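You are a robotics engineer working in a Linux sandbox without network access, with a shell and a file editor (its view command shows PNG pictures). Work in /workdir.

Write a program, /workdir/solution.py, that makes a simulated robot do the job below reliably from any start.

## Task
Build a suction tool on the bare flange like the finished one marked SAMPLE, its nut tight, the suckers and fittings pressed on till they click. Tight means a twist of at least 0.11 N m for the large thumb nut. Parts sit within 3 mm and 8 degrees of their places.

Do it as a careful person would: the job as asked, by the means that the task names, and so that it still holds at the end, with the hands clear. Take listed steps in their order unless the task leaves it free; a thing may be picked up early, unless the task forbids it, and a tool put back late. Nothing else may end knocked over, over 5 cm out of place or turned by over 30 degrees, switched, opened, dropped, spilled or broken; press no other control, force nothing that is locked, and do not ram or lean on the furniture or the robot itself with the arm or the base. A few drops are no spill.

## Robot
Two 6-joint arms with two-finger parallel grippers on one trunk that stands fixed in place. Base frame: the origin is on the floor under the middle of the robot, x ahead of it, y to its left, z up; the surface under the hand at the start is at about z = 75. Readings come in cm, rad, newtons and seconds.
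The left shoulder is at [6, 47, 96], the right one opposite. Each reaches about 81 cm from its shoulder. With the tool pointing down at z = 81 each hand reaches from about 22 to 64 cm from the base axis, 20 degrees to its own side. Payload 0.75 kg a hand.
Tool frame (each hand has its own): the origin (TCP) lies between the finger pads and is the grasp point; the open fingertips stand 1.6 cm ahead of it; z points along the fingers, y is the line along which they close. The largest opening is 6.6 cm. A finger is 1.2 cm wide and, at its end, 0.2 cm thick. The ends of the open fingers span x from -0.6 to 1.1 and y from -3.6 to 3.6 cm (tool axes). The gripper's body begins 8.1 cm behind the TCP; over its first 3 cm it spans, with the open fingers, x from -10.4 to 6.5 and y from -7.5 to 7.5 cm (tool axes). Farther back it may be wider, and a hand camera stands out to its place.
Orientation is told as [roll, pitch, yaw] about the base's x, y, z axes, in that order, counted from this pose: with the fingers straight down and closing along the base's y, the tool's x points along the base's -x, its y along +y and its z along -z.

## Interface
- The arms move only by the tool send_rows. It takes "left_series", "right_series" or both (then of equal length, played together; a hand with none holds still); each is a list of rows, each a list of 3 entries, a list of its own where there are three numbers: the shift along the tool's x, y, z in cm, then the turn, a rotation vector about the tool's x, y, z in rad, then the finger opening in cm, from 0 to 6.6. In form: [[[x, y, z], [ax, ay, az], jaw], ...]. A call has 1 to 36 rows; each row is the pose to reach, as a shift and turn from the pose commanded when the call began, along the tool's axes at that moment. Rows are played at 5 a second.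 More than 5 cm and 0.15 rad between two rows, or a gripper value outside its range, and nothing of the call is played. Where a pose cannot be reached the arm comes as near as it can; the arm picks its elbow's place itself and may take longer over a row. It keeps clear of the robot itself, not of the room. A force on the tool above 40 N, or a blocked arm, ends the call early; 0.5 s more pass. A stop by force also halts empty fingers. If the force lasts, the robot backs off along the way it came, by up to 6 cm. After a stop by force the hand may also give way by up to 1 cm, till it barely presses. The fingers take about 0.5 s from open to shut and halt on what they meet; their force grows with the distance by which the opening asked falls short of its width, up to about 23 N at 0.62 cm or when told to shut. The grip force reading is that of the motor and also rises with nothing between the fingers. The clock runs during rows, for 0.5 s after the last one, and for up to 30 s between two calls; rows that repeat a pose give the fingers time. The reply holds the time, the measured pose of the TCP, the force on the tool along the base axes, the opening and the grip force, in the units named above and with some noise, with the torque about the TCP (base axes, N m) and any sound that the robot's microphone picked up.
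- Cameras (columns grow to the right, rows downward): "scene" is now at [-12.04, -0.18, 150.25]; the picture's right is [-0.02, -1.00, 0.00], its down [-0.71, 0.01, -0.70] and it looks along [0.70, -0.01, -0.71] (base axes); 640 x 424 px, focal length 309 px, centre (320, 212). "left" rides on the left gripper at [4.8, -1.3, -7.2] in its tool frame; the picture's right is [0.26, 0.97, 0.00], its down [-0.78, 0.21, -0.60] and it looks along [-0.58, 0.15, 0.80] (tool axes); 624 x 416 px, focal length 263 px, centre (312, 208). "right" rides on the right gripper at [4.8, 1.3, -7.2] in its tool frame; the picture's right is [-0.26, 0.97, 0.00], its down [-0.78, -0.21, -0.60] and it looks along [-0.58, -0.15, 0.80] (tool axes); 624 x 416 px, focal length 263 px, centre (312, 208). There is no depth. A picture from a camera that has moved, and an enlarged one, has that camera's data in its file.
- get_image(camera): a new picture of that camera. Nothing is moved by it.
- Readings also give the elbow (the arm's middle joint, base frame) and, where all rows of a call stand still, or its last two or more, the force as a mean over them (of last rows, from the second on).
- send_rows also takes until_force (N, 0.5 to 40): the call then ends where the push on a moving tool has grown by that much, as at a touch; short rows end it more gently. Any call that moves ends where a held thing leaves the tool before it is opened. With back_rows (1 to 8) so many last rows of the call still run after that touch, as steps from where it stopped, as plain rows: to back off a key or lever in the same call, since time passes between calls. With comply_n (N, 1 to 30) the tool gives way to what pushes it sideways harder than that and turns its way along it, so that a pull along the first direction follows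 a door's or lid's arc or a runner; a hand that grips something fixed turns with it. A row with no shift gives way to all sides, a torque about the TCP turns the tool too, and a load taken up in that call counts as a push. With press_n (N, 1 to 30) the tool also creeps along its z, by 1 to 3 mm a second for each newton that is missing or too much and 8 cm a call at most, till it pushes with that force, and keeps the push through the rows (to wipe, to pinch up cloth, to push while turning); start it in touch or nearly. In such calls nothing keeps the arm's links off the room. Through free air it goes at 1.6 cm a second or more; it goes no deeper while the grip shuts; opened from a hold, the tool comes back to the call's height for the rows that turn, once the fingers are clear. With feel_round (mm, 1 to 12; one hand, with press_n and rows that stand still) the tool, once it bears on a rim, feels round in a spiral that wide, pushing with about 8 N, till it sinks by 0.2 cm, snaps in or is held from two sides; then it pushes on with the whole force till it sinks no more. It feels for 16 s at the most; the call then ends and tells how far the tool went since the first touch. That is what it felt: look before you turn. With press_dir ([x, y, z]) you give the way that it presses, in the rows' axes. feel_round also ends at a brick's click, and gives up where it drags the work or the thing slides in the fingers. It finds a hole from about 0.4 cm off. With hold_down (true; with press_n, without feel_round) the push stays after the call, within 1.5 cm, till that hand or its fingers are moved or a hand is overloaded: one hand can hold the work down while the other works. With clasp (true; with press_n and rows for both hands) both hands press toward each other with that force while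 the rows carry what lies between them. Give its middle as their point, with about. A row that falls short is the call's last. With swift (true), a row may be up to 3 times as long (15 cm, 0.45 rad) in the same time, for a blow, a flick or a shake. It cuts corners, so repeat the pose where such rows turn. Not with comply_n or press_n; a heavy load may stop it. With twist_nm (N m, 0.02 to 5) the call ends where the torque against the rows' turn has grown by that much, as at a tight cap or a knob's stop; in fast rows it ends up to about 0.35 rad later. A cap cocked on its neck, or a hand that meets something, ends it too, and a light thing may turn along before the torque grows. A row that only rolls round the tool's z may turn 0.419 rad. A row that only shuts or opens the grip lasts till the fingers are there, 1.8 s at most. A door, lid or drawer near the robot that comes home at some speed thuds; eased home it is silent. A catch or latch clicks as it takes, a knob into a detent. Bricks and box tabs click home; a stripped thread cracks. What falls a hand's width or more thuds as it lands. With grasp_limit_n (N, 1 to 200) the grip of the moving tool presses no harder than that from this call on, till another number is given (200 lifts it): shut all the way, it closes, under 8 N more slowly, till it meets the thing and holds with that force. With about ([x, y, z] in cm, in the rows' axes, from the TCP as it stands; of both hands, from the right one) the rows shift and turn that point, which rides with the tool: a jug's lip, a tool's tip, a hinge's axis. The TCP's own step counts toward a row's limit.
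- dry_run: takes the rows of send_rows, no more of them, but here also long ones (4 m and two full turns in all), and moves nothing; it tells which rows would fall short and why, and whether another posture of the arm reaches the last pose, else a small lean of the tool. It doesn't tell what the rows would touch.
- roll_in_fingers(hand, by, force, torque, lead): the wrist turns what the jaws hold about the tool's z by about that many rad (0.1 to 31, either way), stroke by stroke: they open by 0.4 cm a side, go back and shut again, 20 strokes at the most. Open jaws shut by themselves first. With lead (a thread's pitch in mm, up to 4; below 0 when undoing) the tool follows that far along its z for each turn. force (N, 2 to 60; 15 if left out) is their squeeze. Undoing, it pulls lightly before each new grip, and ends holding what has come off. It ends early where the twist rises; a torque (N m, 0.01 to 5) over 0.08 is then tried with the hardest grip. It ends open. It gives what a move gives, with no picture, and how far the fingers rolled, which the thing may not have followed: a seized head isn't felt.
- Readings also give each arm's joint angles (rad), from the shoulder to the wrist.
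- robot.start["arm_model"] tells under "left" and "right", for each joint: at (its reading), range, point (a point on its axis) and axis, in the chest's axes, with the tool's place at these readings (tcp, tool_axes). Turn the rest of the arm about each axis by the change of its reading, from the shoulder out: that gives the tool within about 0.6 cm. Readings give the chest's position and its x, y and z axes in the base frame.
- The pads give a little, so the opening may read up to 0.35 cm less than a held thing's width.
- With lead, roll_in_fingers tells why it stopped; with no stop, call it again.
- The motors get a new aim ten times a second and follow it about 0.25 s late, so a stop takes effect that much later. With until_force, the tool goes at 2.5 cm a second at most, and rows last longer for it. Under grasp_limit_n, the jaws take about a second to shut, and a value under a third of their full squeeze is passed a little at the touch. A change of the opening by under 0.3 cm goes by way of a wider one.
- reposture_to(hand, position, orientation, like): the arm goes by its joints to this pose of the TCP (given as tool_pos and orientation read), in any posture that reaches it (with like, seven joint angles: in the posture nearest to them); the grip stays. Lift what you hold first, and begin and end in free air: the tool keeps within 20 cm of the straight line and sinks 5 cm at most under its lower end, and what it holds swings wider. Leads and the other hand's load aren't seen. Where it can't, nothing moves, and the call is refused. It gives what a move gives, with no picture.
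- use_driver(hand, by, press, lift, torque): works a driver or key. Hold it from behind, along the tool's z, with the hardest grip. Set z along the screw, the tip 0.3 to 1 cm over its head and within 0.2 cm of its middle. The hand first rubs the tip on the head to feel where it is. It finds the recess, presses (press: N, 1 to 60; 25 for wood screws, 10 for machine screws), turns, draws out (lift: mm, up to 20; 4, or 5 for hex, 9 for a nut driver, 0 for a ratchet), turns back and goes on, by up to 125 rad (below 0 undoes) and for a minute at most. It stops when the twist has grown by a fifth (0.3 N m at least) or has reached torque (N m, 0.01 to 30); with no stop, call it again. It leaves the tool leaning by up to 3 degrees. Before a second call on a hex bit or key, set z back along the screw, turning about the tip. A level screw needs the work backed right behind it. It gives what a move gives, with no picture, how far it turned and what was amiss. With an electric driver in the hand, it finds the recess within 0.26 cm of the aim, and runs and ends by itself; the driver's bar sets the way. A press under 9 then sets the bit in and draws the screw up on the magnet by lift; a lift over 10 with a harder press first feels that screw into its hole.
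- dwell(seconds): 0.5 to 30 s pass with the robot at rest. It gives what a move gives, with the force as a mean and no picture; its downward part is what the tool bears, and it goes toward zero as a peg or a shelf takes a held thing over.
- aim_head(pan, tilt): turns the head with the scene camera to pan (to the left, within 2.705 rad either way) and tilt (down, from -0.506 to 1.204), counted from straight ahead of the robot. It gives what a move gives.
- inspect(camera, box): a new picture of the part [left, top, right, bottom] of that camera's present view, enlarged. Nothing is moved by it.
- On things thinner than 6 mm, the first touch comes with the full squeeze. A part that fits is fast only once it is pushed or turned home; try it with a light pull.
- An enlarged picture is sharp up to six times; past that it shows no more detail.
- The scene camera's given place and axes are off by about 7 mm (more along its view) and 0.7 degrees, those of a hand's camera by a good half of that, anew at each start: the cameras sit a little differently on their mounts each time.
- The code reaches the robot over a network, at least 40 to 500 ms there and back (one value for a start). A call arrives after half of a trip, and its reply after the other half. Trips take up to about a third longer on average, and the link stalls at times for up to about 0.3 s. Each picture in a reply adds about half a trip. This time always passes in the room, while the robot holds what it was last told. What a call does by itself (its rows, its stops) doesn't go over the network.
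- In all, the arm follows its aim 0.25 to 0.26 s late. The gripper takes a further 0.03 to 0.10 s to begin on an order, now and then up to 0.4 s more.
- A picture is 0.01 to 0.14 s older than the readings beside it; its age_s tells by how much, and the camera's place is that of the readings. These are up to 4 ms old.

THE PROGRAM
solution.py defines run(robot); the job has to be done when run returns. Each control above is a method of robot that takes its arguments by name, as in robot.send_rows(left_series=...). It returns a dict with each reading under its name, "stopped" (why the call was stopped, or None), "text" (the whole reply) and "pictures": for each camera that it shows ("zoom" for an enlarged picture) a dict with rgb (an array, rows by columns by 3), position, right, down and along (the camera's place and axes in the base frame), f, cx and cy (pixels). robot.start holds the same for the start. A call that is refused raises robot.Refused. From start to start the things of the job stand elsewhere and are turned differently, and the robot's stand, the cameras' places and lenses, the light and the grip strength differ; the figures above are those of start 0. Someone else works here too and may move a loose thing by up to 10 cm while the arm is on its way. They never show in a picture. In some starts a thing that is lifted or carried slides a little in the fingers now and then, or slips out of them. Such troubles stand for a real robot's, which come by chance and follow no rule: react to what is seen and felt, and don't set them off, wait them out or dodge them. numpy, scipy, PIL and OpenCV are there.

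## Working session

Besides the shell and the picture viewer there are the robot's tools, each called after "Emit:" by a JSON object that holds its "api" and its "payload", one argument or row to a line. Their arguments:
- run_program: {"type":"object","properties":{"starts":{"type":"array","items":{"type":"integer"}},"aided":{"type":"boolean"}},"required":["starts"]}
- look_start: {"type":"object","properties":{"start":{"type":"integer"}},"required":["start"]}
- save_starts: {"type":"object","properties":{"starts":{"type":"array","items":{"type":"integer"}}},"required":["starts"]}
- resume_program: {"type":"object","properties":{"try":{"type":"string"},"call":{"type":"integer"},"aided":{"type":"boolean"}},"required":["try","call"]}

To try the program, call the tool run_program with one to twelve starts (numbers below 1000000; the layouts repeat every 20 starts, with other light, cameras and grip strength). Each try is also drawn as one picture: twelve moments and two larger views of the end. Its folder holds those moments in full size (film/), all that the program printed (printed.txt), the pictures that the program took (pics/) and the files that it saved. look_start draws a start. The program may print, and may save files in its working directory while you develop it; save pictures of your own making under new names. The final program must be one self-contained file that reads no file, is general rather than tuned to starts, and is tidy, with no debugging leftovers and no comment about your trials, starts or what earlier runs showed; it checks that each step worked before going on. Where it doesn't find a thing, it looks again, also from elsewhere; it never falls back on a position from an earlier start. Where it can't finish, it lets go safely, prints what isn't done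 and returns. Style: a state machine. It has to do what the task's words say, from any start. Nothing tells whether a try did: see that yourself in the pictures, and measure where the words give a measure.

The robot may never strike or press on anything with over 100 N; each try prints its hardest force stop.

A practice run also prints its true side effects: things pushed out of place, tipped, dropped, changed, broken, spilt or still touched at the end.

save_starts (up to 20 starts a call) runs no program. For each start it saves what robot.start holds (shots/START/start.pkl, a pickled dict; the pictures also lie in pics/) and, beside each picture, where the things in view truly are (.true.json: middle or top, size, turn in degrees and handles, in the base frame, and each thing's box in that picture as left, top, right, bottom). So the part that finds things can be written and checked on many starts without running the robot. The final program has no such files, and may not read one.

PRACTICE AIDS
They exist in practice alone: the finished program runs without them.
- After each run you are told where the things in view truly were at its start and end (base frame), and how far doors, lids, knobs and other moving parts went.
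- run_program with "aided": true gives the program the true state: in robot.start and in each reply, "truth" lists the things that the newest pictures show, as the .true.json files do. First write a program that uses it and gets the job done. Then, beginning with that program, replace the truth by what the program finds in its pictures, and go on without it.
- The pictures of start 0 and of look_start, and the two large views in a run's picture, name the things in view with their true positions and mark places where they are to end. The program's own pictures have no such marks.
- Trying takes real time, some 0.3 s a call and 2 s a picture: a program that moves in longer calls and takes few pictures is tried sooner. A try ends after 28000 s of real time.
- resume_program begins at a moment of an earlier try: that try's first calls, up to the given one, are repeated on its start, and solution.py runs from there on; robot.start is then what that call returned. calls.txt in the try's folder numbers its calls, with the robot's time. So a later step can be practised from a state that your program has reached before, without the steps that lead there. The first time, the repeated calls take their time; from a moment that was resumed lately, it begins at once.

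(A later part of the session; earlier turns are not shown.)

```bash
cd /workdir && ls && wc -l src/*.py && cat src/a_geometry.py src/b_shapes.py
```

```text
__pycache__
build.sh
core.py
core_v1.py
dbg.py
dev.py
ed.py
exp1.py
exp2.py
exp3.py
lay.py
lib0.py
m1.py
m2.py
m3.py
m4.py
m5.py
m6.py
mont.py
pics
rec.py
resume.py
runs
sheet.py
shots
solution.py
src
src_v1
start0
t1.py
t10.py
t11.py
t12.py
t13.py
t2.py
t3.py
t4.py
t5.py
t6.py
t7.py
t8.py
t9.py
tab.py
tags.py
v
vis0.py
  124 src/a_geometry.py
  293 src/b_shapes.py
  198 src/c_vision.py
  166 src/d_survey.py
  296 src/e_hand.py
  193 src/f_planning.py
  438 src/g_job.py
 1708 total
"""Builds the suction tool on the bare flange.

The parts are found by colour in the head camera and measured by fitting the edges of their
shapes in the hand cameras. Each arm first calibrates itself on its own fingers and on the
flange. A state machine then fetches, seats and checks one part after the other.
Lengths are in cm, angles in rad, poses are 4 x 4 matrices.
"""
from contextlib import suppress
from dataclasses import dataclass
from enum import Enum, auto
from functools import cached_property, lru_cache

import cv2
import numpy as np
from scipy.optimize import least_squares, linear_sum_assignment
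from scipy.spatial import ConvexHull
from scipy.spatial.transform import Rotation

BENCH = 75.0
UP = np.array([0.0, 0.0, 1.0])


# ---------------------------------------------------------------- geometry

def pose(position=(0, 0, 0), axes=None):
    out = np.eye(4)
    out[:3, 3] = position
    if axes is not None:
        out[:3, :3] = axes
    return out


def rot(vector):
    return cv2.Rodrigues(np.array(vector, float))[0]


def rotvec(axes):
    return Rotation.from_matrix(axes).as_rotvec()


def inv(frame):
    return pose(-frame[:3, :3].T @ frame[:3, 3], frame[:3, :3].T)


def apply(frame, points):
    return np.asarray(points, float) @ frame[:3, :3].T + frame[:3, 3]


def apply_each(frames, points):
    return points @ frames[:, :3, :3].transpose(0, 2, 1) + frames[:, None, :3, 3]


def norm(vectors):
    return np.linalg.norm(vectors, axis=-1)


def unit(vectors):
    return vectors / np.maximum(norm(vectors), 1e-12)[..., None]


def wrap(angle):
    return (angle + np.pi) % (2 * np.pi) - np.pi


def bearing(vector):
    return np.arctan2(vector[1], vector[0])


def level(angle):
    """The horizontal unit vector with this bearing."""
    return np.array([np.cos(angle), np.sin(angle), 0.0])


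def shifted(frame, by):
    return pose(frame[:3, 3] + by, frame[:3, :3])


def on_bench(position, yaw=0.0):
    return pose([position[0], position[1], BENCH], rot(yaw * UP))


def levelled(frame):
    return on_bench(frame[:3, 3], bearing(frame[:3, 0]))


def motion(six):
    """The pose for a shift and a rotation vector."""
    return pose(six[:3], rot(six[3:6]))


def between(start, end, stride, turn):
    """Even steps from one pose to another, none longer than stride and turn."""
    change = inv(start) @ end
    six = np.r_[change[:3, 3], rotvec(change[:3, :3])]
    count = int(max(norm(six[:3]) / stride, norm(six[3:]) / turn)) + 1
    return [start @ motion(six * (index + 1) / count) for index in range(count)]


def spin(frame):
    """How far a frame is turned about its z axis."""
    return np.arctan2(frame[1, 0] - frame[0, 1], frame[0, 0] + frame[1, 1])


def tilt(frame):
    return np.arccos(np.clip(frame[2, 2], -1, 1))


def ramp(values, low, high):
    return np.clip((values - low) / (high - low), 0, 1)


def rectangle(half_x, half_y):
    return np.array([[half_x, half_y], [-half_x, half_y], [-half_x, -half_y], [half_x, -half_y]])


def polygon(radius, corners, at=(0, 0)):
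    angles = np.arange(corners) * 2 * np.pi / corners
    return radius * np.c_[np.cos(angles), np.sin(angles)] + at


def lifted(outline, z):
    return np.c_[outline, np.full(len(outline), z)]


# ---------------------------------------------------------------- shapes

class Shape:
    """Sample points on the edges of a body, and the convex solids that it is made of."""

    def __init__(self):
        self.points, self.tangents, self.cones, self.solids = [], [], [], []

    def line(self, start, end, spacing=0.25):
        start, end = np.array(start, float), np.array(end, float)
        count = max(2, round(norm(end - start) / spacing))
        self.points.append(start + (np.arange(count)[:, None] + 0.5) / count * (end - start))
        self.tangents.append(np.tile(unit(end - start), (count, 1)))
        return self

    def outline(self, corners, z, spacing=0.25):
        corners = lifted(corners, z)
        for start, end in zip(corners, np.roll(corners, -1, 0)):
            self.line(start, end, spacing)
        return self

    def circle(self, radius, z, at=(0, 0)):
        ring = polygon(1.0, round(10 + 35 * radius))
        self.points.append(lifted(radius * ring + at, z))
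        self.tangents.append(lifted(ring[:, ::-1] * [-1, 1], 0))
        return self

    def solid(self, lower, z_lower, upper, z_upper):
        self.solids.append(np.vstack([lifted(lower, z_lower), lifted(upper, z_upper)]))
        return self

    def prism(self, corners, bottom, top, spacing=0.25):
        self.outline(corners, top, spacing).outline(corners, bottom, 2 * spacing)
        for corner in corners:
            self.line([*corner, bottom], [*corner, top], spacing)
        return self.solid(corners, bottom, corners, top)

    def lathe(self, profile, rims, at=(0, 0)):
        """A turned body with a profile of (radius, z); rims lists the corners that show as edges."""
        for index in rims:
            self.circle(*profile[index], at)
        for (r0, z0), (r1, z1) in zip(profile, profile[1:]):
            if z1 > z0:
                self.cones.append((np.array(at, float), r0, z0, r1, z1))
                self.solid(polygon(r0, 20, at), z0, polygon(r1, 20, at), z1)
        return self

    def add(self, other, frame):
        """Takes in another shape that stands upright at this frame."""
        self.points += [apply(frame, points) for points in other.points]
        self.tangents += [tangents @ frame[:3, :3].T for tangents in other.tangents]
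        self.solids += [apply(frame, corners) for corners in other.solids]
        self.cones += [(apply(frame, [*at, 0])[:2], r0, z0 + frame[2, 3], r1, z1 + frame[2, 3])
                       for at, r0, z0, r1, z1 in other.cones]
        return self

    def edges(self, eye):
        """Edge points and their tangents, with the turned bodies' outlines as seen from eye."""
        sides = Shape()
        for at, r0, z0, r1, z1 in self.cones:
            toward = eye[:2] - at
            cosine = (r0 + (r1 - r0) * (eye[2] - z0) / (z1 - z0)) / max(norm(toward), 1e-6)
            if abs(cosine) < 0.95:
                for sign in (1, -1):
                    out = level(bearing(toward) + sign * np.arccos(cosine))[:2]
                    sides.line([*(at + r0 * out), z0], [*(at + r1 * out), z1], 0.15)
        return np.vstack(self.points + sides.points), np.vstack(self.tangents + sides.tangents)

    @cached_property
    def faces(self):
        return [np.unique(ConvexHull(corners).equations.round(6), axis=0) for corners in self.solids]

    @cached_property
    def corners(self):
        return np.vstack(self.solids)

    def hides(self, eye, points, margin=-0.005):
        """Which of the points lie behind the body, grown by margin."""
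        hidden = np.zeros(len(points), bool)
        for faces in self.faces:
            rate = (points - eye) @ faces[:, :3].T
            rate[abs(rate) < 1e-9] = 1e-9
            crossing = (margin - faces[:, :3] @ eye - faces[:, 3]) / rate
            enters = np.where(rate < 0, crossing, 0).max(1)
            hidden |= enters < np.where(rate > 0, crossing, 1).min(1).clip(max=1)
        return hidden


PLATE = rectangle(5.2, 4.6)
PLATE_TOP, POST_TOP, STUD_TOP = 1.5, 5.86, 7.66
AIR_IN, VENT = (-3.6, -3.0), (3.6, -3.0)
PIN_SPAN = 5.6


def flange_shape():
    shape = Shape().outline(PLATE, PLATE_TOP - 0.01).outline(PLATE, 0.55, 0.8)
    shape.solid(PLATE, 0, PLATE, PLATE_TOP - 0.01).outline(PLATE, 0.01, 0.8)
    for corner in PLATE:
        shape.line([*corner, 0], [*corner, PLATE_TOP])
    post, crown = rectangle(0.8, 0.55), rectangle(0.65, 0.4)
    shape.prism(post, PLATE_TOP, 5.7).outline(crown, POST_TOP).solid(post, 5.7, crown, POST_TOP)
    shape.lathe([(0.395, POST_TOP), (0.395, 7.42), (0.3, STUD_TOP)], [2])
    shape.circle(0.543, PLATE_TOP, AIR_IN).circle(0.386, PLATE_TOP, VENT)
    for screw in ((-4.0, 3.4), (4.0, 3.4)):
        shape.circle(0.387, 1.53, screw).circle(0.2, 1.55, screw)
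    return shape


def cross_arm_shape(hole, shoulder):
    shape = Shape().prism(rectangle(6.8, 1.3), 0.01, 0.99).outline(rectangle(*hole), 1.0, 0.15)
    for at in ((-PIN_SPAN, 0), (PIN_SPAN, 0)):
        shape.prism(polygon(0.64, 6, at), 1.0, shoulder)
        shape.lathe([(0.3, shoulder), (0.3, shoulder + 0.68), (0.2, shoulder + 0.8)], [0, 1, 2], at)
    return shape


FINGERTIP = np.array([0.36, 0.0, 1.53])  # the middle between the fingers' ends, in the tool frame


@lru_cache(maxsize=64)
def finger_shape(opening):
    """Both fingers in the tool frame."""
    shape = Shape()
    for sign in (1, -1):
        def placed(points, sign=sign):
            return (np.array(points) + [0, opening / 2, 0]) * [1, sign, 1]

        def slab(x_back, x_front, y_inner, y_outer, z):
            return [[x, y, z] for x in (x_back, x_front) for y in (y_inner, y_outer)]

        shape.line(*placed([[0.852, 0.427, 1.317], [1.67, 1.933, -2.5]]), 0.15)
        shape.line(*placed([[0.83, 0.01, 1.52], [-0.151, 0.01, 1.526]]), 0.07)
        shape.line(*placed([[-0.151, 0.01, 1.526], [-2.153, 0.568, -4.0]]), 0.2)
        waist = slab(-2.15, 1.9, 0.57, 2.75, -4.0)
        shape.solids.append(placed(slab(-0.15, 0.88, 0.0, 0.15, 1.53) + waist))
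        shape.solids.append(placed(waist + slab(-2.5, 2.5, 0.7, 2.9, -5.2) + slab(-2.5, 2.5, 0.7, 2.9, -6.0)
                                   + slab(-2.5, 1.6, 0.9, 2.9, -8.1)))
    return shape


def gripper_points(opening):
    """Points on the outside of the whole gripper, in the tool frame."""
    def box(xs, ys, zs, spacing):
        axes = [np.linspace(low, high, int(np.ceil((high - low) / spacing)) + 1) for low, high in (xs, ys)]
        return np.stack(np.meshgrid(*axes, zs), -1).reshape(-1, 3)

    sections = np.array([[0, -0.15, 0.88, 0, 0.2], [5.5, -2.2, 2.6, 0.6, 2.7], [6.8, -2.6, 3.2, 0.7, 2.9]])
    finger = []
    for back in (0, 0.7, 1.4, 2.1, 3.0, 4.2, 5.5, 6.8):
        x0, x1, y0, y1 = (np.interp(back, sections[:, 0], column) for column in sections.T[1:])
        finger.append(box((x0, x1), (opening / 2 + y0, opening / 2 + y1), [1.53 - back], 1.1 + 0.1 * back))
    finger = np.vstack(finger)
    rail, camera = box((-2.4, 2.4), (-7.5, 7.5), [-8.1], 1.7), box((3.0, 6.5), (-2.7, 2.7), [-6.9], 1.8)
    bracket = box((-11.5, -3.0), (-2.4, 2.4), [-10.6], 1.7)
    return np.vstack([finger, finger * [1, -1, 1], rail, camera, bracket])


def tool_axes(heading, lean=0.0):
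    """The tool with its camera looking toward heading, and its fingers leaning that way."""
    return rot(heading * UP) @ rot([0, -lean, 0]) @ np.diag([-1.0, 1.0, -1.0])


def tool_at(point, axes, offset=FINGERTIP):
    """The tool pose that brings a point of the tool to a point of the room."""
    return pose(point - axes @ offset, axes)


ROBOT_DECK = Shape().solid(rectangle(17.8, 60), 78, rectangle(17.8, 60), 82.5)


# ---------------------------------------------------------------- the parts and the plan

@dataclass(eq=False)
class Kind:
    name: str
    shape: Shape
    colour: str
    face: tuple         # half length, half width and height of the face that shows this colour
    width: float        # across the fingers
    grip: float         # the height of the point that the fingers hold
    depth: float        # how far behind the fingertips that point lies
    turns: int          # in how many ways round its axis it looks the same
    rests: tuple = ()   # the rotations from upright in which it lies still
    weight: float = 0.0

    @property
    def round(self):
        return self.turns > 2

    def resting(self, position, yaw=0.0, rest=(0, 0, 0)):
        frame = on_bench(position, yaw) @ pose(axes=rot(rest))
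        return shifted(frame, (BENCH - apply(frame, self.shape.corners)[:, 2].min()) * UP)

    @cached_property
    def symmetries(self):
        return np.array([pose(axes=rot(UP * index * 2 * np.pi / self.turns)) for index in range(self.turns)])

    @cached_property
    def grasps(self):
        """The tool poses that hold it, in its own frame."""
        pad = FINGERTIP - self.depth * np.array([0.08, 0, 1])
        headings = np.arange(24) * np.pi / 12 if self.turns == 1 else [0]
        leans = np.pi / 24 * (np.arange(6) if self.turns == 1 else np.arange(-24, 24) if self.round else np.arange(-3, 5))
        alongs = (0, 2, -2, 4, -4) if self.turns == 2 else [0]
        return np.array([tool_at(np.array([along, 0, self.grip]), tool_axes(heading, lean), pad)
                         for heading in headings for lean in leans for along in alongs])


ON_SIDE, ON_HEAD = (0, np.pi / 2, 0), (0, np.pi, 0)
FLANGE = Kind("flange", flange_shape(), "grey", (5.2, 4.6, 1.5), 0.8, 6.85, 0.5, 1, weight=4.3)
HOSE_FITTING = Kind(
    "hose fitting",
    Shape().lathe([(0.485, 0), (0.485, 0.78), (0.9, 0.78), (0.9, 2.0), (0.716, 2.0), (0.716, 2.46)], [0, 2, 3, 5])
    .circle(0.378, 2.48), "orange", (0.6, 0.6, 2.4), 1.8, 1.65, 0.4, 24, (ON_SIDE, ON_HEAD))
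SILENCER = Kind(
    "silencer",
    Shape().lathe([(0.339, 0), (0.339, 0.77), (0.72, 0.77), (0.685, 1.2), (0.685, 2.39), (0.484, 2.6)], [0, 4, 5]),
    "brass", (0.7, 0.7, 1.7), 1.4, 1.75, 0.4, 24, (ON_SIDE,))
COLLAR = Kind(
    "red collar", Shape().lathe([(1.5, 0.02), (1.5, 2.38)], [0, 1]).circle(1.088, 2.4).circle(1.088, 0),
    "red", (1.4, 1.4, 1.3), 3.0, 1.2, 0.4, 24, (ON_SIDE,))
BLACK_ARM = Kind("black cross arm", cross_arm_shape((0.82, 0.57), 2.4), "black", (6.8, 1.3, 0.6), 2.6, 0.55, 0.3, 2)
WHITE_ARM = Kind("white cross arm", cross_arm_shape((0.57, 0.82), 1.4), "grey", (6.8, 1.3, 0.9), 2.6, 0.55, 0.3, 2)
NUT = Kind(
    "thumb nut",
    Shape().lathe([(0.72, 0.01), (0.72, 0.4), (1.19, 0.4), (1.19, 1.38)], [0, 3]).circle(0.45, 1.4).circle(0.45, 0),
    "grey", (1.1, 1.1, 1.3), 2.45, 0.9, 0.55, 24, (ON_HEAD, ON_SIDE))
SUCKER = Kind(
    "sucker", Shape().lathe([(0.85, 0), (0.85, 0.9), (1.2, 1.2), (0.85, 1.5), (1.35, 2.1)], [0, 2, 4]),
    "blue", (1.2, 1.2, 1.5), 2.45, 1.5, 0.9, 24, ((0, 1.29, 0), ON_HEAD))


@dataclass(eq=False)
class Step:
    name: str
    kind: Kind
    seat: np.ndarray        # in the flange's frame
    gates: tuple            # the heights over the seat at which the part has to find a hole or a pin
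    clicks: bool = False
    carrier: "Step" = None  # the part that bears the seat, where the flange itself doesn't

    def is_seated(self, frame):
        """Whether a part with this pose in the flange's frame sits at the seat."""
        miss = inv(self.seat) @ frame
        return norm(miss[:3, 3]) < 0.28 and tilt(miss) < 0.1 and (self.kind.round or abs(np.sin(spin(miss))) < 0.1)


BLACK_ON = Step("black cross arm on the post", BLACK_ARM, pose([0, 0, 3.9]), (3.76, 1.96))
WHITE_ON = Step("white cross arm on the post", WHITE_ARM, pose([0, 0, 4.9], rot(UP * np.pi / 2)), (2.76, 0.96))
NUT_ON = Step("thumb nut on the stud", NUT, pose([0, 0, 6.8]), (0.86,))
STEPS = [
    Step("hose fitting in AIR IN", HOSE_FITTING, pose([*AIR_IN, 0.72]), (0.78,), True),
    Step("silencer in VENT", SILENCER, pose([*VENT, 0.72]), (0.78,), True),
    Step("red collar on the post", COLLAR, pose([0, 0, 1.5]), (4.36,)),
    BLACK_ON,
    WHITE_ON,
    NUT_ON,
    Step("first sucker on the black arm", SUCKER, pose([PIN_SPAN, 0, 6.3]), (0.8,), True, BLACK_ON),
    Step("second sucker on the black arm", SUCKER, pose([-PIN_SPAN, 0, 6.3]), (0.8,), True, BLACK_ON),
    Step("first sucker on the white arm", SUCKER, pose([0, PIN_SPAN, 6.3]), (0.8,), True, WHITE_ON),
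    Step("second sucker on the white arm", SUCKER, pose([0, -PIN_SPAN, 6.3]), (0.8,), True, WHITE_ON),
]
NUT_HOME = pose([0, 0, 5.9])
PITCH = 0.125


def assembly(steps, tight=True):
    """The flange with the parts of these steps on it."""
    shape = Shape().add(FLANGE.shape, pose())
    for step in steps:
        shape.add(step.kind.shape, NUT_HOME if tight and step is NUT_ON else step.seat)
    return shape


SAMPLE = Shape().prism(rectangle(6.6, 6.0), 0, 3.4).add(assembly(STEPS), pose(3.4 * UP))
SAMPLE_LABEL = np.array([0, -6.0, 1.7])


@dataclass(eq=False)
class Thing:
    kind: Kind
    shape: Shape
    frame: np.ndarray

    @property
    def position(self):
        return self.frame[:3, 3]

    @property
    def corners(self):
        return apply(self.frame, self.shape.corners)
```

```bash
cd /workdir && cat src/g_job.py
```

```text
# ---------------------------------------------------------------- the job

SEEN = 0.4            # the share of its edges that a thing has to show
TIGHT = 0.2           # the twist, in N m, to which the nut is turned
MOST_SETBACKS = 25


class State(Enum):
    SURVEY = auto()
    SEARCH = auto()
    CALIBRATE = auto()
    PLAN = auto()
    PICK = auto()
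    PUT_DOWN = auto()
    SEAT = auto()
    CHECK = auto()
    TIGHTEN = auto()
    INSPECT = auto()
    RECOVER = auto()
    FINISH = auto()
    END = auto()


class Job:
    """The state machine. Each state is the method of that name, and gives the next state."""

    def __init__(self, robot):
        self.robot = robot
        self.hands = [Hand(robot, side) for side in ("left", "right")]
        self.hand = self.hands[0]  # the one at work
        self.bench = Bench()
        self.transfer = None
        self.holding = False
        self.picked_at = None
        self.setbacks = 0
        self.setbacks_at_pick = 0

    def run(self, state=State.SURVEY):
        while state is not State.END:
            try:
                state = getattr(self, state.name.lower())()
            except (Setback, self.robot.Refused) as trouble:
                print(f"{state.name}: {trouble}")
                self.setbacks += 1
                state = State.RECOVER if self.setbacks < MOST_SETBACKS else State.FINISH

    # states

    def survey(self):
        for hand in self.hands:
            self.withdraw(hand)
        self.robot.aim_head(pan=0, tilt=0.95)
        whole = Picture(self.robot.get_image(camera="scene")["pictures"]["scene"])
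        boxes = [zoom_box(whole, lifted(rectangle(15, 18) + [x, y], BENCH), 1) for x in (30, 55) for y in (30, 0, -30)]
        survey = Survey([Picture(self.robot.inspect(camera="scene", box=box)["pictures"]["zoom"]) for box in boxes])
        self.bench.flange = None
        if not self.holding:
            self.bench.sample, self.bench.loose = None, []
        self.bench.take_stock(survey)
        if not self.holding:
            self.bench.clutter = Relief(heights=survey.clutter())
        return State.PLAN

    def search(self):
        """Looks with the hands' cameras for what the head camera has missed."""
        for hand in self.hands:
            self.take_turn(hand)
            side = np.sign(hand.shoulder[1])
            for x, y, heading in ((30, 8, -0.3), (44, 14, -0.4), (36, 26, 0.3), (46, 16, -2.6)):
                self.travel(hand, pose([x, side * y, 96], tool_axes(side * heading, -0.1)), OPEN)
                self.bench.take_stock(Survey([hand.look()]))
                if not self.bench.missing:
                    return State.PLAN
        raise Setback(f"the {self.bench.missing.name} is nowhere to be seen")

    def calibrate(self):
        hand = self.take_turn(next(hand for hand in self.hands if not hand.calibrated))
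        flange = Thing(FLANGE, self.bench.flange.shape, self.bench.flange.frame)
        outward, sightings, mounts = hand.toward(flange.position), [], []
        for turn, lean, height, back in ((0, 0, 15, 3), (0.9, 0, 12, 0), (0, 0.45, 12, 10), (-0.9, 0, 12, 0), (0, 0, 11.5, 2)):
            place = flange.position + height * UP - back * level(outward + turn) - 2 * level(outward)
            self.travel(hand, pose(place, tool_axes(outward + turn, lean)), OPEN, rest=2)
            if len(mounts) < 2:
                mounts.append(calibrate_camera(hand))
                hand.mount = max(mounts, key=lambda mount: mount[0])[1]
            picture = hand.look(flange.corners, 1 if sightings else 2)
            found = fit([picture], flange.shape, flange.frame, [1.2, 1.2, 0.6, 0.05, 0.05, 0.07],
                        pose(flange.position + 2 * UP))
            if found.share < SEEN:
                raise Setback("the flange is not where it was seen")
            sightings.append((hand.joints, hand.reading, inv(picture.frame) @ found.frame))
            hand.zero, offset, flange.frame = calibrate_joints(hand, sightings, flange.frame)
        hand.mount, hand.calibrated = offset @ hand.mount, True
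        hand.shift_origin(self.bench.flange.position * [1, 1, 0] - flange.position * [1, 1, 0])
        return State.PLAN

    def plan(self):
        bench = self.bench
        if bench.missing:
            return State.SEARCH
        if not all(hand.calibrated for hand in self.hands):
            return State.CALIBRATE
        if NUT_ON in bench.done and not bench.tight:
            return State.TIGHTEN
        if not bench.next_steps:
            return State.INSPECT
        transfer = self.plan_for_held() if self.holding else self.plan_work_place() or self.plan_step()
        if not np.isfinite(transfer.cost):
            raise Setback(f"no hand can move the {transfer.thing.kind.name}")
        self.transfer = transfer
        if not self.holding:
            return State.PICK
        return State.SEAT if transfer.step else State.PUT_DOWN

    def pick(self):
        transfer, thing = self.transfer, self.transfer.thing
        hand = self.take_turn(transfer.hand)
        thing.frame = transfer.start
        self.travel(hand, shifted(thing.frame @ transfer.grasp, 5 * UP), thing.kind.width + PICK_SPARE)
        self.sight(thing, 0.7)
        hand.move(shifted(thing.frame @ transfer.grasp, 2.2 * UP), stride=1.5)
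        self.sight(thing, 0.15)
        goal = thing.frame @ transfer.grasp
        hand.move(shifted(goal, 0.6 * UP), stride=0.8)
        hand.move(goal, stride=0.4)
        hand.line_up(apply(goal, FINGERTIP), goal, 0.15)
        held = inv(hand.frame) @ thing.frame
        transfer.grasp = inv(shifted(held, apply(held, thing.kind.grip * UP) * [0, -1, 0]))
        hand.grip(thing.kind)
        self.holding, self.picked_at, self.setbacks_at_pick = True, thing.frame, self.setbacks
        hand.rise(1.8, stride=0.6)
        self.sight_held()
        return State.PLAN

    def put_down(self):
        self.travel(self.hand, self.goal(1.5))
        with suppress(Setback):
            self.sight_held()
        self.hand.move(self.goal(0.7), stride=1)
        self.hand.move(self.goal(-0.45), stride=0.25, push=0)
        if self.height > 0.6:
            raise Setback(f"something lies under the {self.transfer.thing.kind.name}")
        self.release()
        self.sight(self.transfer.thing, 0.3)
        return State.PLAN

    def seat(self):
        step = self.transfer.step
        self.travel(self.hand, self.goal(step.gates[0] + 2.5))
        self.sight_seat(0.6)
        for gate in step.gates:
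            if not any(self.enter(gate) for _ in range(4)):
                raise Setback(f"the {step.kind.name} does not find its way on")
        if not self.push_home():
            raise Setback(f"the {step.kind.name} does not go home")
        self.release()
        return State.CHECK

    def check(self):
        """Sees where on the flange the last part has come to rest."""
        step, thing = self.transfer.step, self.transfer.thing
        self.bench.loose.remove(thing)
        if "snap" not in self.hand.heard:
            frames = (self.find_on_flange(step) for _ in self.views_of_flange())
            thing.frame = next((frame for frame in frames if frame is not None), None)
            if thing.frame is None:
                return State.SURVEY
            if step.clicks or not step.is_seated(inv(self.bench.flange.frame) @ thing.frame):
                self.bench.loose.append(thing)
                self.setbacks += 1
                return State.PLAN
        self.bench.done.append(step)
        self.bench.rebuild()
        return State.PLAN

    def tighten(self):
        hand, flange = self.take_turn(self.nearest_hand()), self.bench.flange
        opening = NUT.width + 2

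        def over_stud(height):
            axes = tool_axes(hand.toward(flange.position) + hand.ROLL)
            return tool_at(apply(flange.frame, height * UP), axes, FINGERTIP * [0.3, 0, 1])

        self.travel(hand, over_stud(STUD_TOP + 3), opening)
        self.sight(flange, 0.6)
        hand.move(over_stud(STUD_TOP + 1), stride=1)
        for _ in range(16):
            self.sight(flange, 0.25)
            height = self.nut_height()
            goal = over_stud(height + 0.55)
            hand.move(goal, stride=0.4)
            hand.line_up(apply(goal, FINGERTIP), goal, 0.12)
            hand.grip(NUT)
            tight = self.turn_nut(height - NUT_HOME[2, 3])
            hand.let_go(opening)
            if tight:
                hand.rise(3.5, push=0)
                self.bench.tight = True
                self.bench.rebuild()
                self.sight(flange, 0.6)
                return State.PLAN
            hand.roll_to(-hand.ROLL)
        raise Setback("the nut does not get tight")

    def inspect(self):
        return State.FINISH

    def recover(self):
        hand, lost = self.hand, self.holding and not self.hand.holds(self.transfer.thing.kind)
        if lost:
            self.holding = False
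        if not self.holding and hand.jaw == 0:
            hand.let_go(hand.opening + RELEASE_SPARE)
        hand.rise(2, stride=0.5)
        if self.holding and self.transfer.thing.kind is FLANGE:
            return State.PLAN
        return State.CHECK if lost and self.transfer.step else State.SURVEY

    def finish(self):
        for hand in self.hands:
            with suppress(Setback, self.robot.Refused):
                self.withdraw(hand)
        left = [step.name for step in STEPS if step not in self.bench.done] + ["nut tightened"] * (not self.bench.tight)
        print("Not done: " + ", ".join(left) if left else "The suction tool is built.")
        return State.END

    # planning

    def nearest_hand(self):
        return min(self.hands, key=lambda hand: norm(self.bench.flange.position - hand.shoulder))

    def plan_work_place(self):
        """The next transfer that readies the work place, if one is needed."""
        if NUT_ON in self.bench.done:
            return None
        place, blockers = self.bench.work_place(self.hands)
        if blockers:
            keep_free = self.bench.flange.frame if place is None else place
            return Planner(self.bench, self.hands, blockers[0]).to_free_spot(self.hands, keep_free)
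        return None if place is None else Planner(self.bench, self.hands, self.bench.flange).to_frame(place)

    def plan_step(self):
        """Pairs the next parts with their seats and begins with the hardest pair."""
        steps, flange = self.bench.next_steps, self.bench.flange.frame
        planners = [Planner(self.bench, self.hands, thing) for thing in self.bench.parts(steps[0].kind)]
        transfers = [[planner.to_seat(step, flange) for step in steps] for planner in planners]
        costs = np.array([[min(transfer.cost, 30) for transfer in row] for row in transfers])
        row, column = max(zip(*linear_sum_assignment(costs)), key=lambda pair: costs[pair])
        options = [transfers[row][column]]
        if options[0].cost > 1.5 * Planner.DETOUR:
            options.append(planners[row].to_free_spot(self.hands, flange))
        return min(options, key=lambda transfer: transfer.cost)

    def plan_for_held(self):
        """Goes on with the grasp as it has turned out; after trouble, puts the thing down for a new grasp."""
        transfer, flange = self.transfer, self.bench.flange.frame
        planner, troubles = Planner(self.bench, self.hands, transfer.thing, transfer), self.setbacks - self.setbacks_at_pick
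        onward = planner.to_seat(transfer.step, flange) if transfer.step else planner.to_frame(transfer.end)
        if np.isfinite(onward.cost) and troubles < (2 if transfer.step else 1):
            return onward
        if transfer.thing.kind is FLANGE:
            return planner.to_frame(self.picked_at)
        return planner.to_free_spot(self.hands, flange)

    # moving

    def travel(self, hand, goal, opening=None, rest=1):
        """Takes the hand and its load over everything on the way, and as far down to the goal as is clear."""
        load = self.transfer.thing if self.holding and hand is self.transfer.hand else None
        points = gripper_points(max(hand.opening, opening or 0))
        if load:
            points = np.vstack([points, apply(inv(self.transfer.grasp), np.vstack(load.shape.points))])
        elif opening:
            hand.jaw = opening
        way = np.array([hand.frame] + hand.path(hand.frame, hand.within_reach(goal), 2.0))
        overlaps = [relief.overlap(apply_each(way, points)) for relief in (self.bench.relief(load), self.bench.clutter)]
        clear = way[:, 2, 3] + np.maximum(*overlaps)[:, -1] + 1.8
        hand.move(*(shifted(frame, max(height - frame[2, 3], 0) * UP)
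                    for frame, height in ((way[0], clear.max()), (goal, clear.max()), (goal, clear[-1]))), rest=rest)

    def withdraw(self, hand):
        side = np.sign(hand.shoulder[1])
        if self.holding and hand is self.transfer.hand:
            self.travel(hand, pose([36, 24 * side, BENCH + 8], tool_axes(0)))
            self.transfer.thing.frame = self.held_frame
        elif norm(hand.frame[:3, 3] - [30, 42 * side, 104]) > 4:
            self.travel(hand, pose([30, 42 * side, 104], tool_axes(0)), rest=0)

    def take_turn(self, hand):
        self.withdraw(next(other for other in self.hands if other is not hand))
        self.hand = hand
        return hand

    @property
    def held_frame(self):
        return self.transfer.hand.frame @ inv(self.transfer.grasp)

    @property
    def height(self):
        """How far the held thing is above the end of its transfer."""
        return self.held_frame[2, 3] - self.transfer.end[2, 3]

    def goal(self, height):
        return shifted(self.transfer.end @ self.transfer.grasp, height * UP)

    def enter(self, gate):
        """Lines the held part up over a hole or a pin and eases it on."""
        hand = self.hand
        hand.move(self.goal(gate + 0.5), stride=1)
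        self.sight_seat(0.12)
        hand.line_up(self.transfer.end[:3, 3] + gate * UP, self.goal(gate), 0.09)
        hand.rise(gate - 0.45 - self.height, stride=0.25, push=0)
        for push, radius in ((1.5, 0.2), (2.5, 0.35), (3.5, 0.5)):
            if self.height > gate - 0.25:
                hand.rise(-0.05, push=push)
            if self.height > gate - 0.25:
                self.wiggle(radius)
        if self.height < gate - 0.2:
            self.sight_seat(0.15)
        return self.height < gate - 0.2

    def wiggle(self, radius):
        turn = 0 if self.transfer.thing.kind.round else 0.15 * radius
        self.hand.wiggle(self.held_frame[:3, 3], self.transfer.end[:3, 3], radius, turn)

    def push_home(self):
        hand, step = self.hand, self.transfer.step
        for push in (3, 7, 11, 15, 20) if step.clicks else (0, 2, 4, 7):
            if "snap" not in hand.heard:
                hand.rise(-self.height - 0.1, stride=0.3, push=push)
            if "snap" in hand.heard:
                return True
            self.sight_seat(0.15)
            if self.height > 0.12:
                self.wiggle(0.2)
            elif not step.clicks:
                return True
        return "snap" in hand.heard

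    def release(self):
        thing = self.transfer.thing
        thing.frame = self.held_frame
        self.hand.let_go(thing.kind.width + RELEASE_SPARE)
        self.holding = False
        self.hand.rise(3, stride=0.8)

    def turn_nut(self, gap):
        hand = self.hand
        hand.relax(push=4)
        if hand.roll_to(hand.ROLL, 0.41 if gap > 2 * PITCH else 0.16, twist_nm=0.1):
            return False
        return gap < 2 * PITCH

    # looking

    def sight(self, thing, spread):
        """Measures a thing on the bench anew, whose place is known to within spread."""
        picture = self.hand.look(thing.corners, 0.3 + 2.5 * spread)
        load = self.transfer.thing if self.holding else None
        if load:
            load.frame = self.held_frame
        picture.blockers += [body for body in self.bench.bodies(thing) if norm(body[1][:3, 3] - thing.position) < 14]
        standing = thing.kind.round and abs(thing.frame[2, 2]) > 0.9
        turn = 1e-4 if standing else 0.4 * spread if thing.kind.round else 0.02 + 0.1 * spread
        rise, lean = (0.15, 0.01) if thing.kind is FLANGE else (0.06, 0.004)
        found = fit([picture], thing.shape, thing.frame, [spread, spread, rise, lean, lean, turn])
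        if found.share < SEEN or norm(found.frame[:3, 3] - thing.position) > 2.5:
            raise Setback(f"the {thing.kind.name} is not where it was seen")
        thing.frame = found.frame
        return picture

    def sight_held(self):
        """Measures how the thing sits in the fingers."""
        thing, hand = self.transfer.thing, self.hand
        if not hand.holds(thing.kind):
            raise Setback(f"the {thing.kind.name} is no longer in the fingers")
        thing.frame = self.held_frame
        picture = hand.look(thing.corners, 0.8)
        spread = np.array([0.15, 0.08, 0.15, 0.03, 0.06, 1e-4 if thing.kind.round else 0.03])
        pivot, fits = pose(apply(hand.frame, FINGERTIP - 0.4 * UP), thing.frame[:3, :3]), []
        for scale in (1, 4):
            fits.append(fit([picture], thing.shape, self.held_frame, scale * spread, pivot))
            found = max(fits, key=lambda one: one.share)
            if found.share > 0.65:
                break
        if found.share < SEEN:
            raise Setback(f"the {thing.kind.name} cannot be made out in the fingers")
        self.transfer.grasp = inv(found.frame) @ hand.frame

    def sight_seat(self, spread):
        """Measures both the held part and its seat."""
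        transfer, step, flange = self.transfer, self.transfer.step, self.bench.flange
        self.sight_held()
        picture = self.sight(flange, spread)
        seat = flange.frame @ step.seat
        if step.carrier:
            carrier = self.fit_on_flange(picture, step.carrier, [0.04, 0.04, 0.04, 0.01, 0.01, 0.03])
            if carrier.share > SEEN:
                seat = carrier.frame @ inv(step.carrier.seat) @ step.seat
        transfer.end = min(seat @ step.kind.symmetries, key=lambda end: abs(spin(inv(end) @ transfer.end)))

    def fit_on_flange(self, picture, step, spread, height=0.0):
        flange = self.bench.flange
        others = assembly([other for other in self.bench.done if other is not step], self.bench.tight)
        picture.blockers.append((others, flange.frame))
        found = fit([picture], step.kind.shape, shifted(flange.frame @ step.seat, height * UP), spread)
        picture.blockers.pop()
        return found

    def views_of_flange(self):
        """Takes the hand from one view of the flange to the next."""
        place = self.bench.flange.position
        if norm((self.hand.frame[:3, 3] - place)[:2]) < 8:
            yield
        for turn in (0.8, -0.8):
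            heading = self.hand.toward(place) + turn
            self.travel(self.hand, pose(place + 13 * UP - 5 * level(heading), tool_axes(heading)), OPEN)
            yield

    def find_on_flange(self, step):
        """The pose of this step's part, if it is seen at its seat or on the way there."""
        picture = self.sight(self.bench.flange, 0.4)
        spread = [0.1, 0.1, 0.25, 0.04, 0.04, 1e-4 if step.kind.round else 0.05]
        fits = [self.fit_on_flange(picture, step, spread, height) for height in (0, step.gates[-1])]
        found = max(fits, key=lambda one: one.share)
        return found.frame if found.share > SEEN else None

    def nut_height(self):
        flange = self.bench.flange
        picture = self.hand.look(apply(flange.frame @ NUT_ON.seat, NUT.shape.corners), 1.5)
        found = self.fit_on_flange(picture, NUT_ON, [0.02, 0.02, 0.35, 0.005, 0.005, 1e-4], -0.45)
        if found.share < SEEN:
            raise Setback("the nut cannot be made out on the stud")
        return np.clip((inv(flange.frame) @ found.frame)[2, 3], NUT_HOME[2, 3], NUT_ON.seat[2, 3])


def run(robot):
    Job(robot).run()
```

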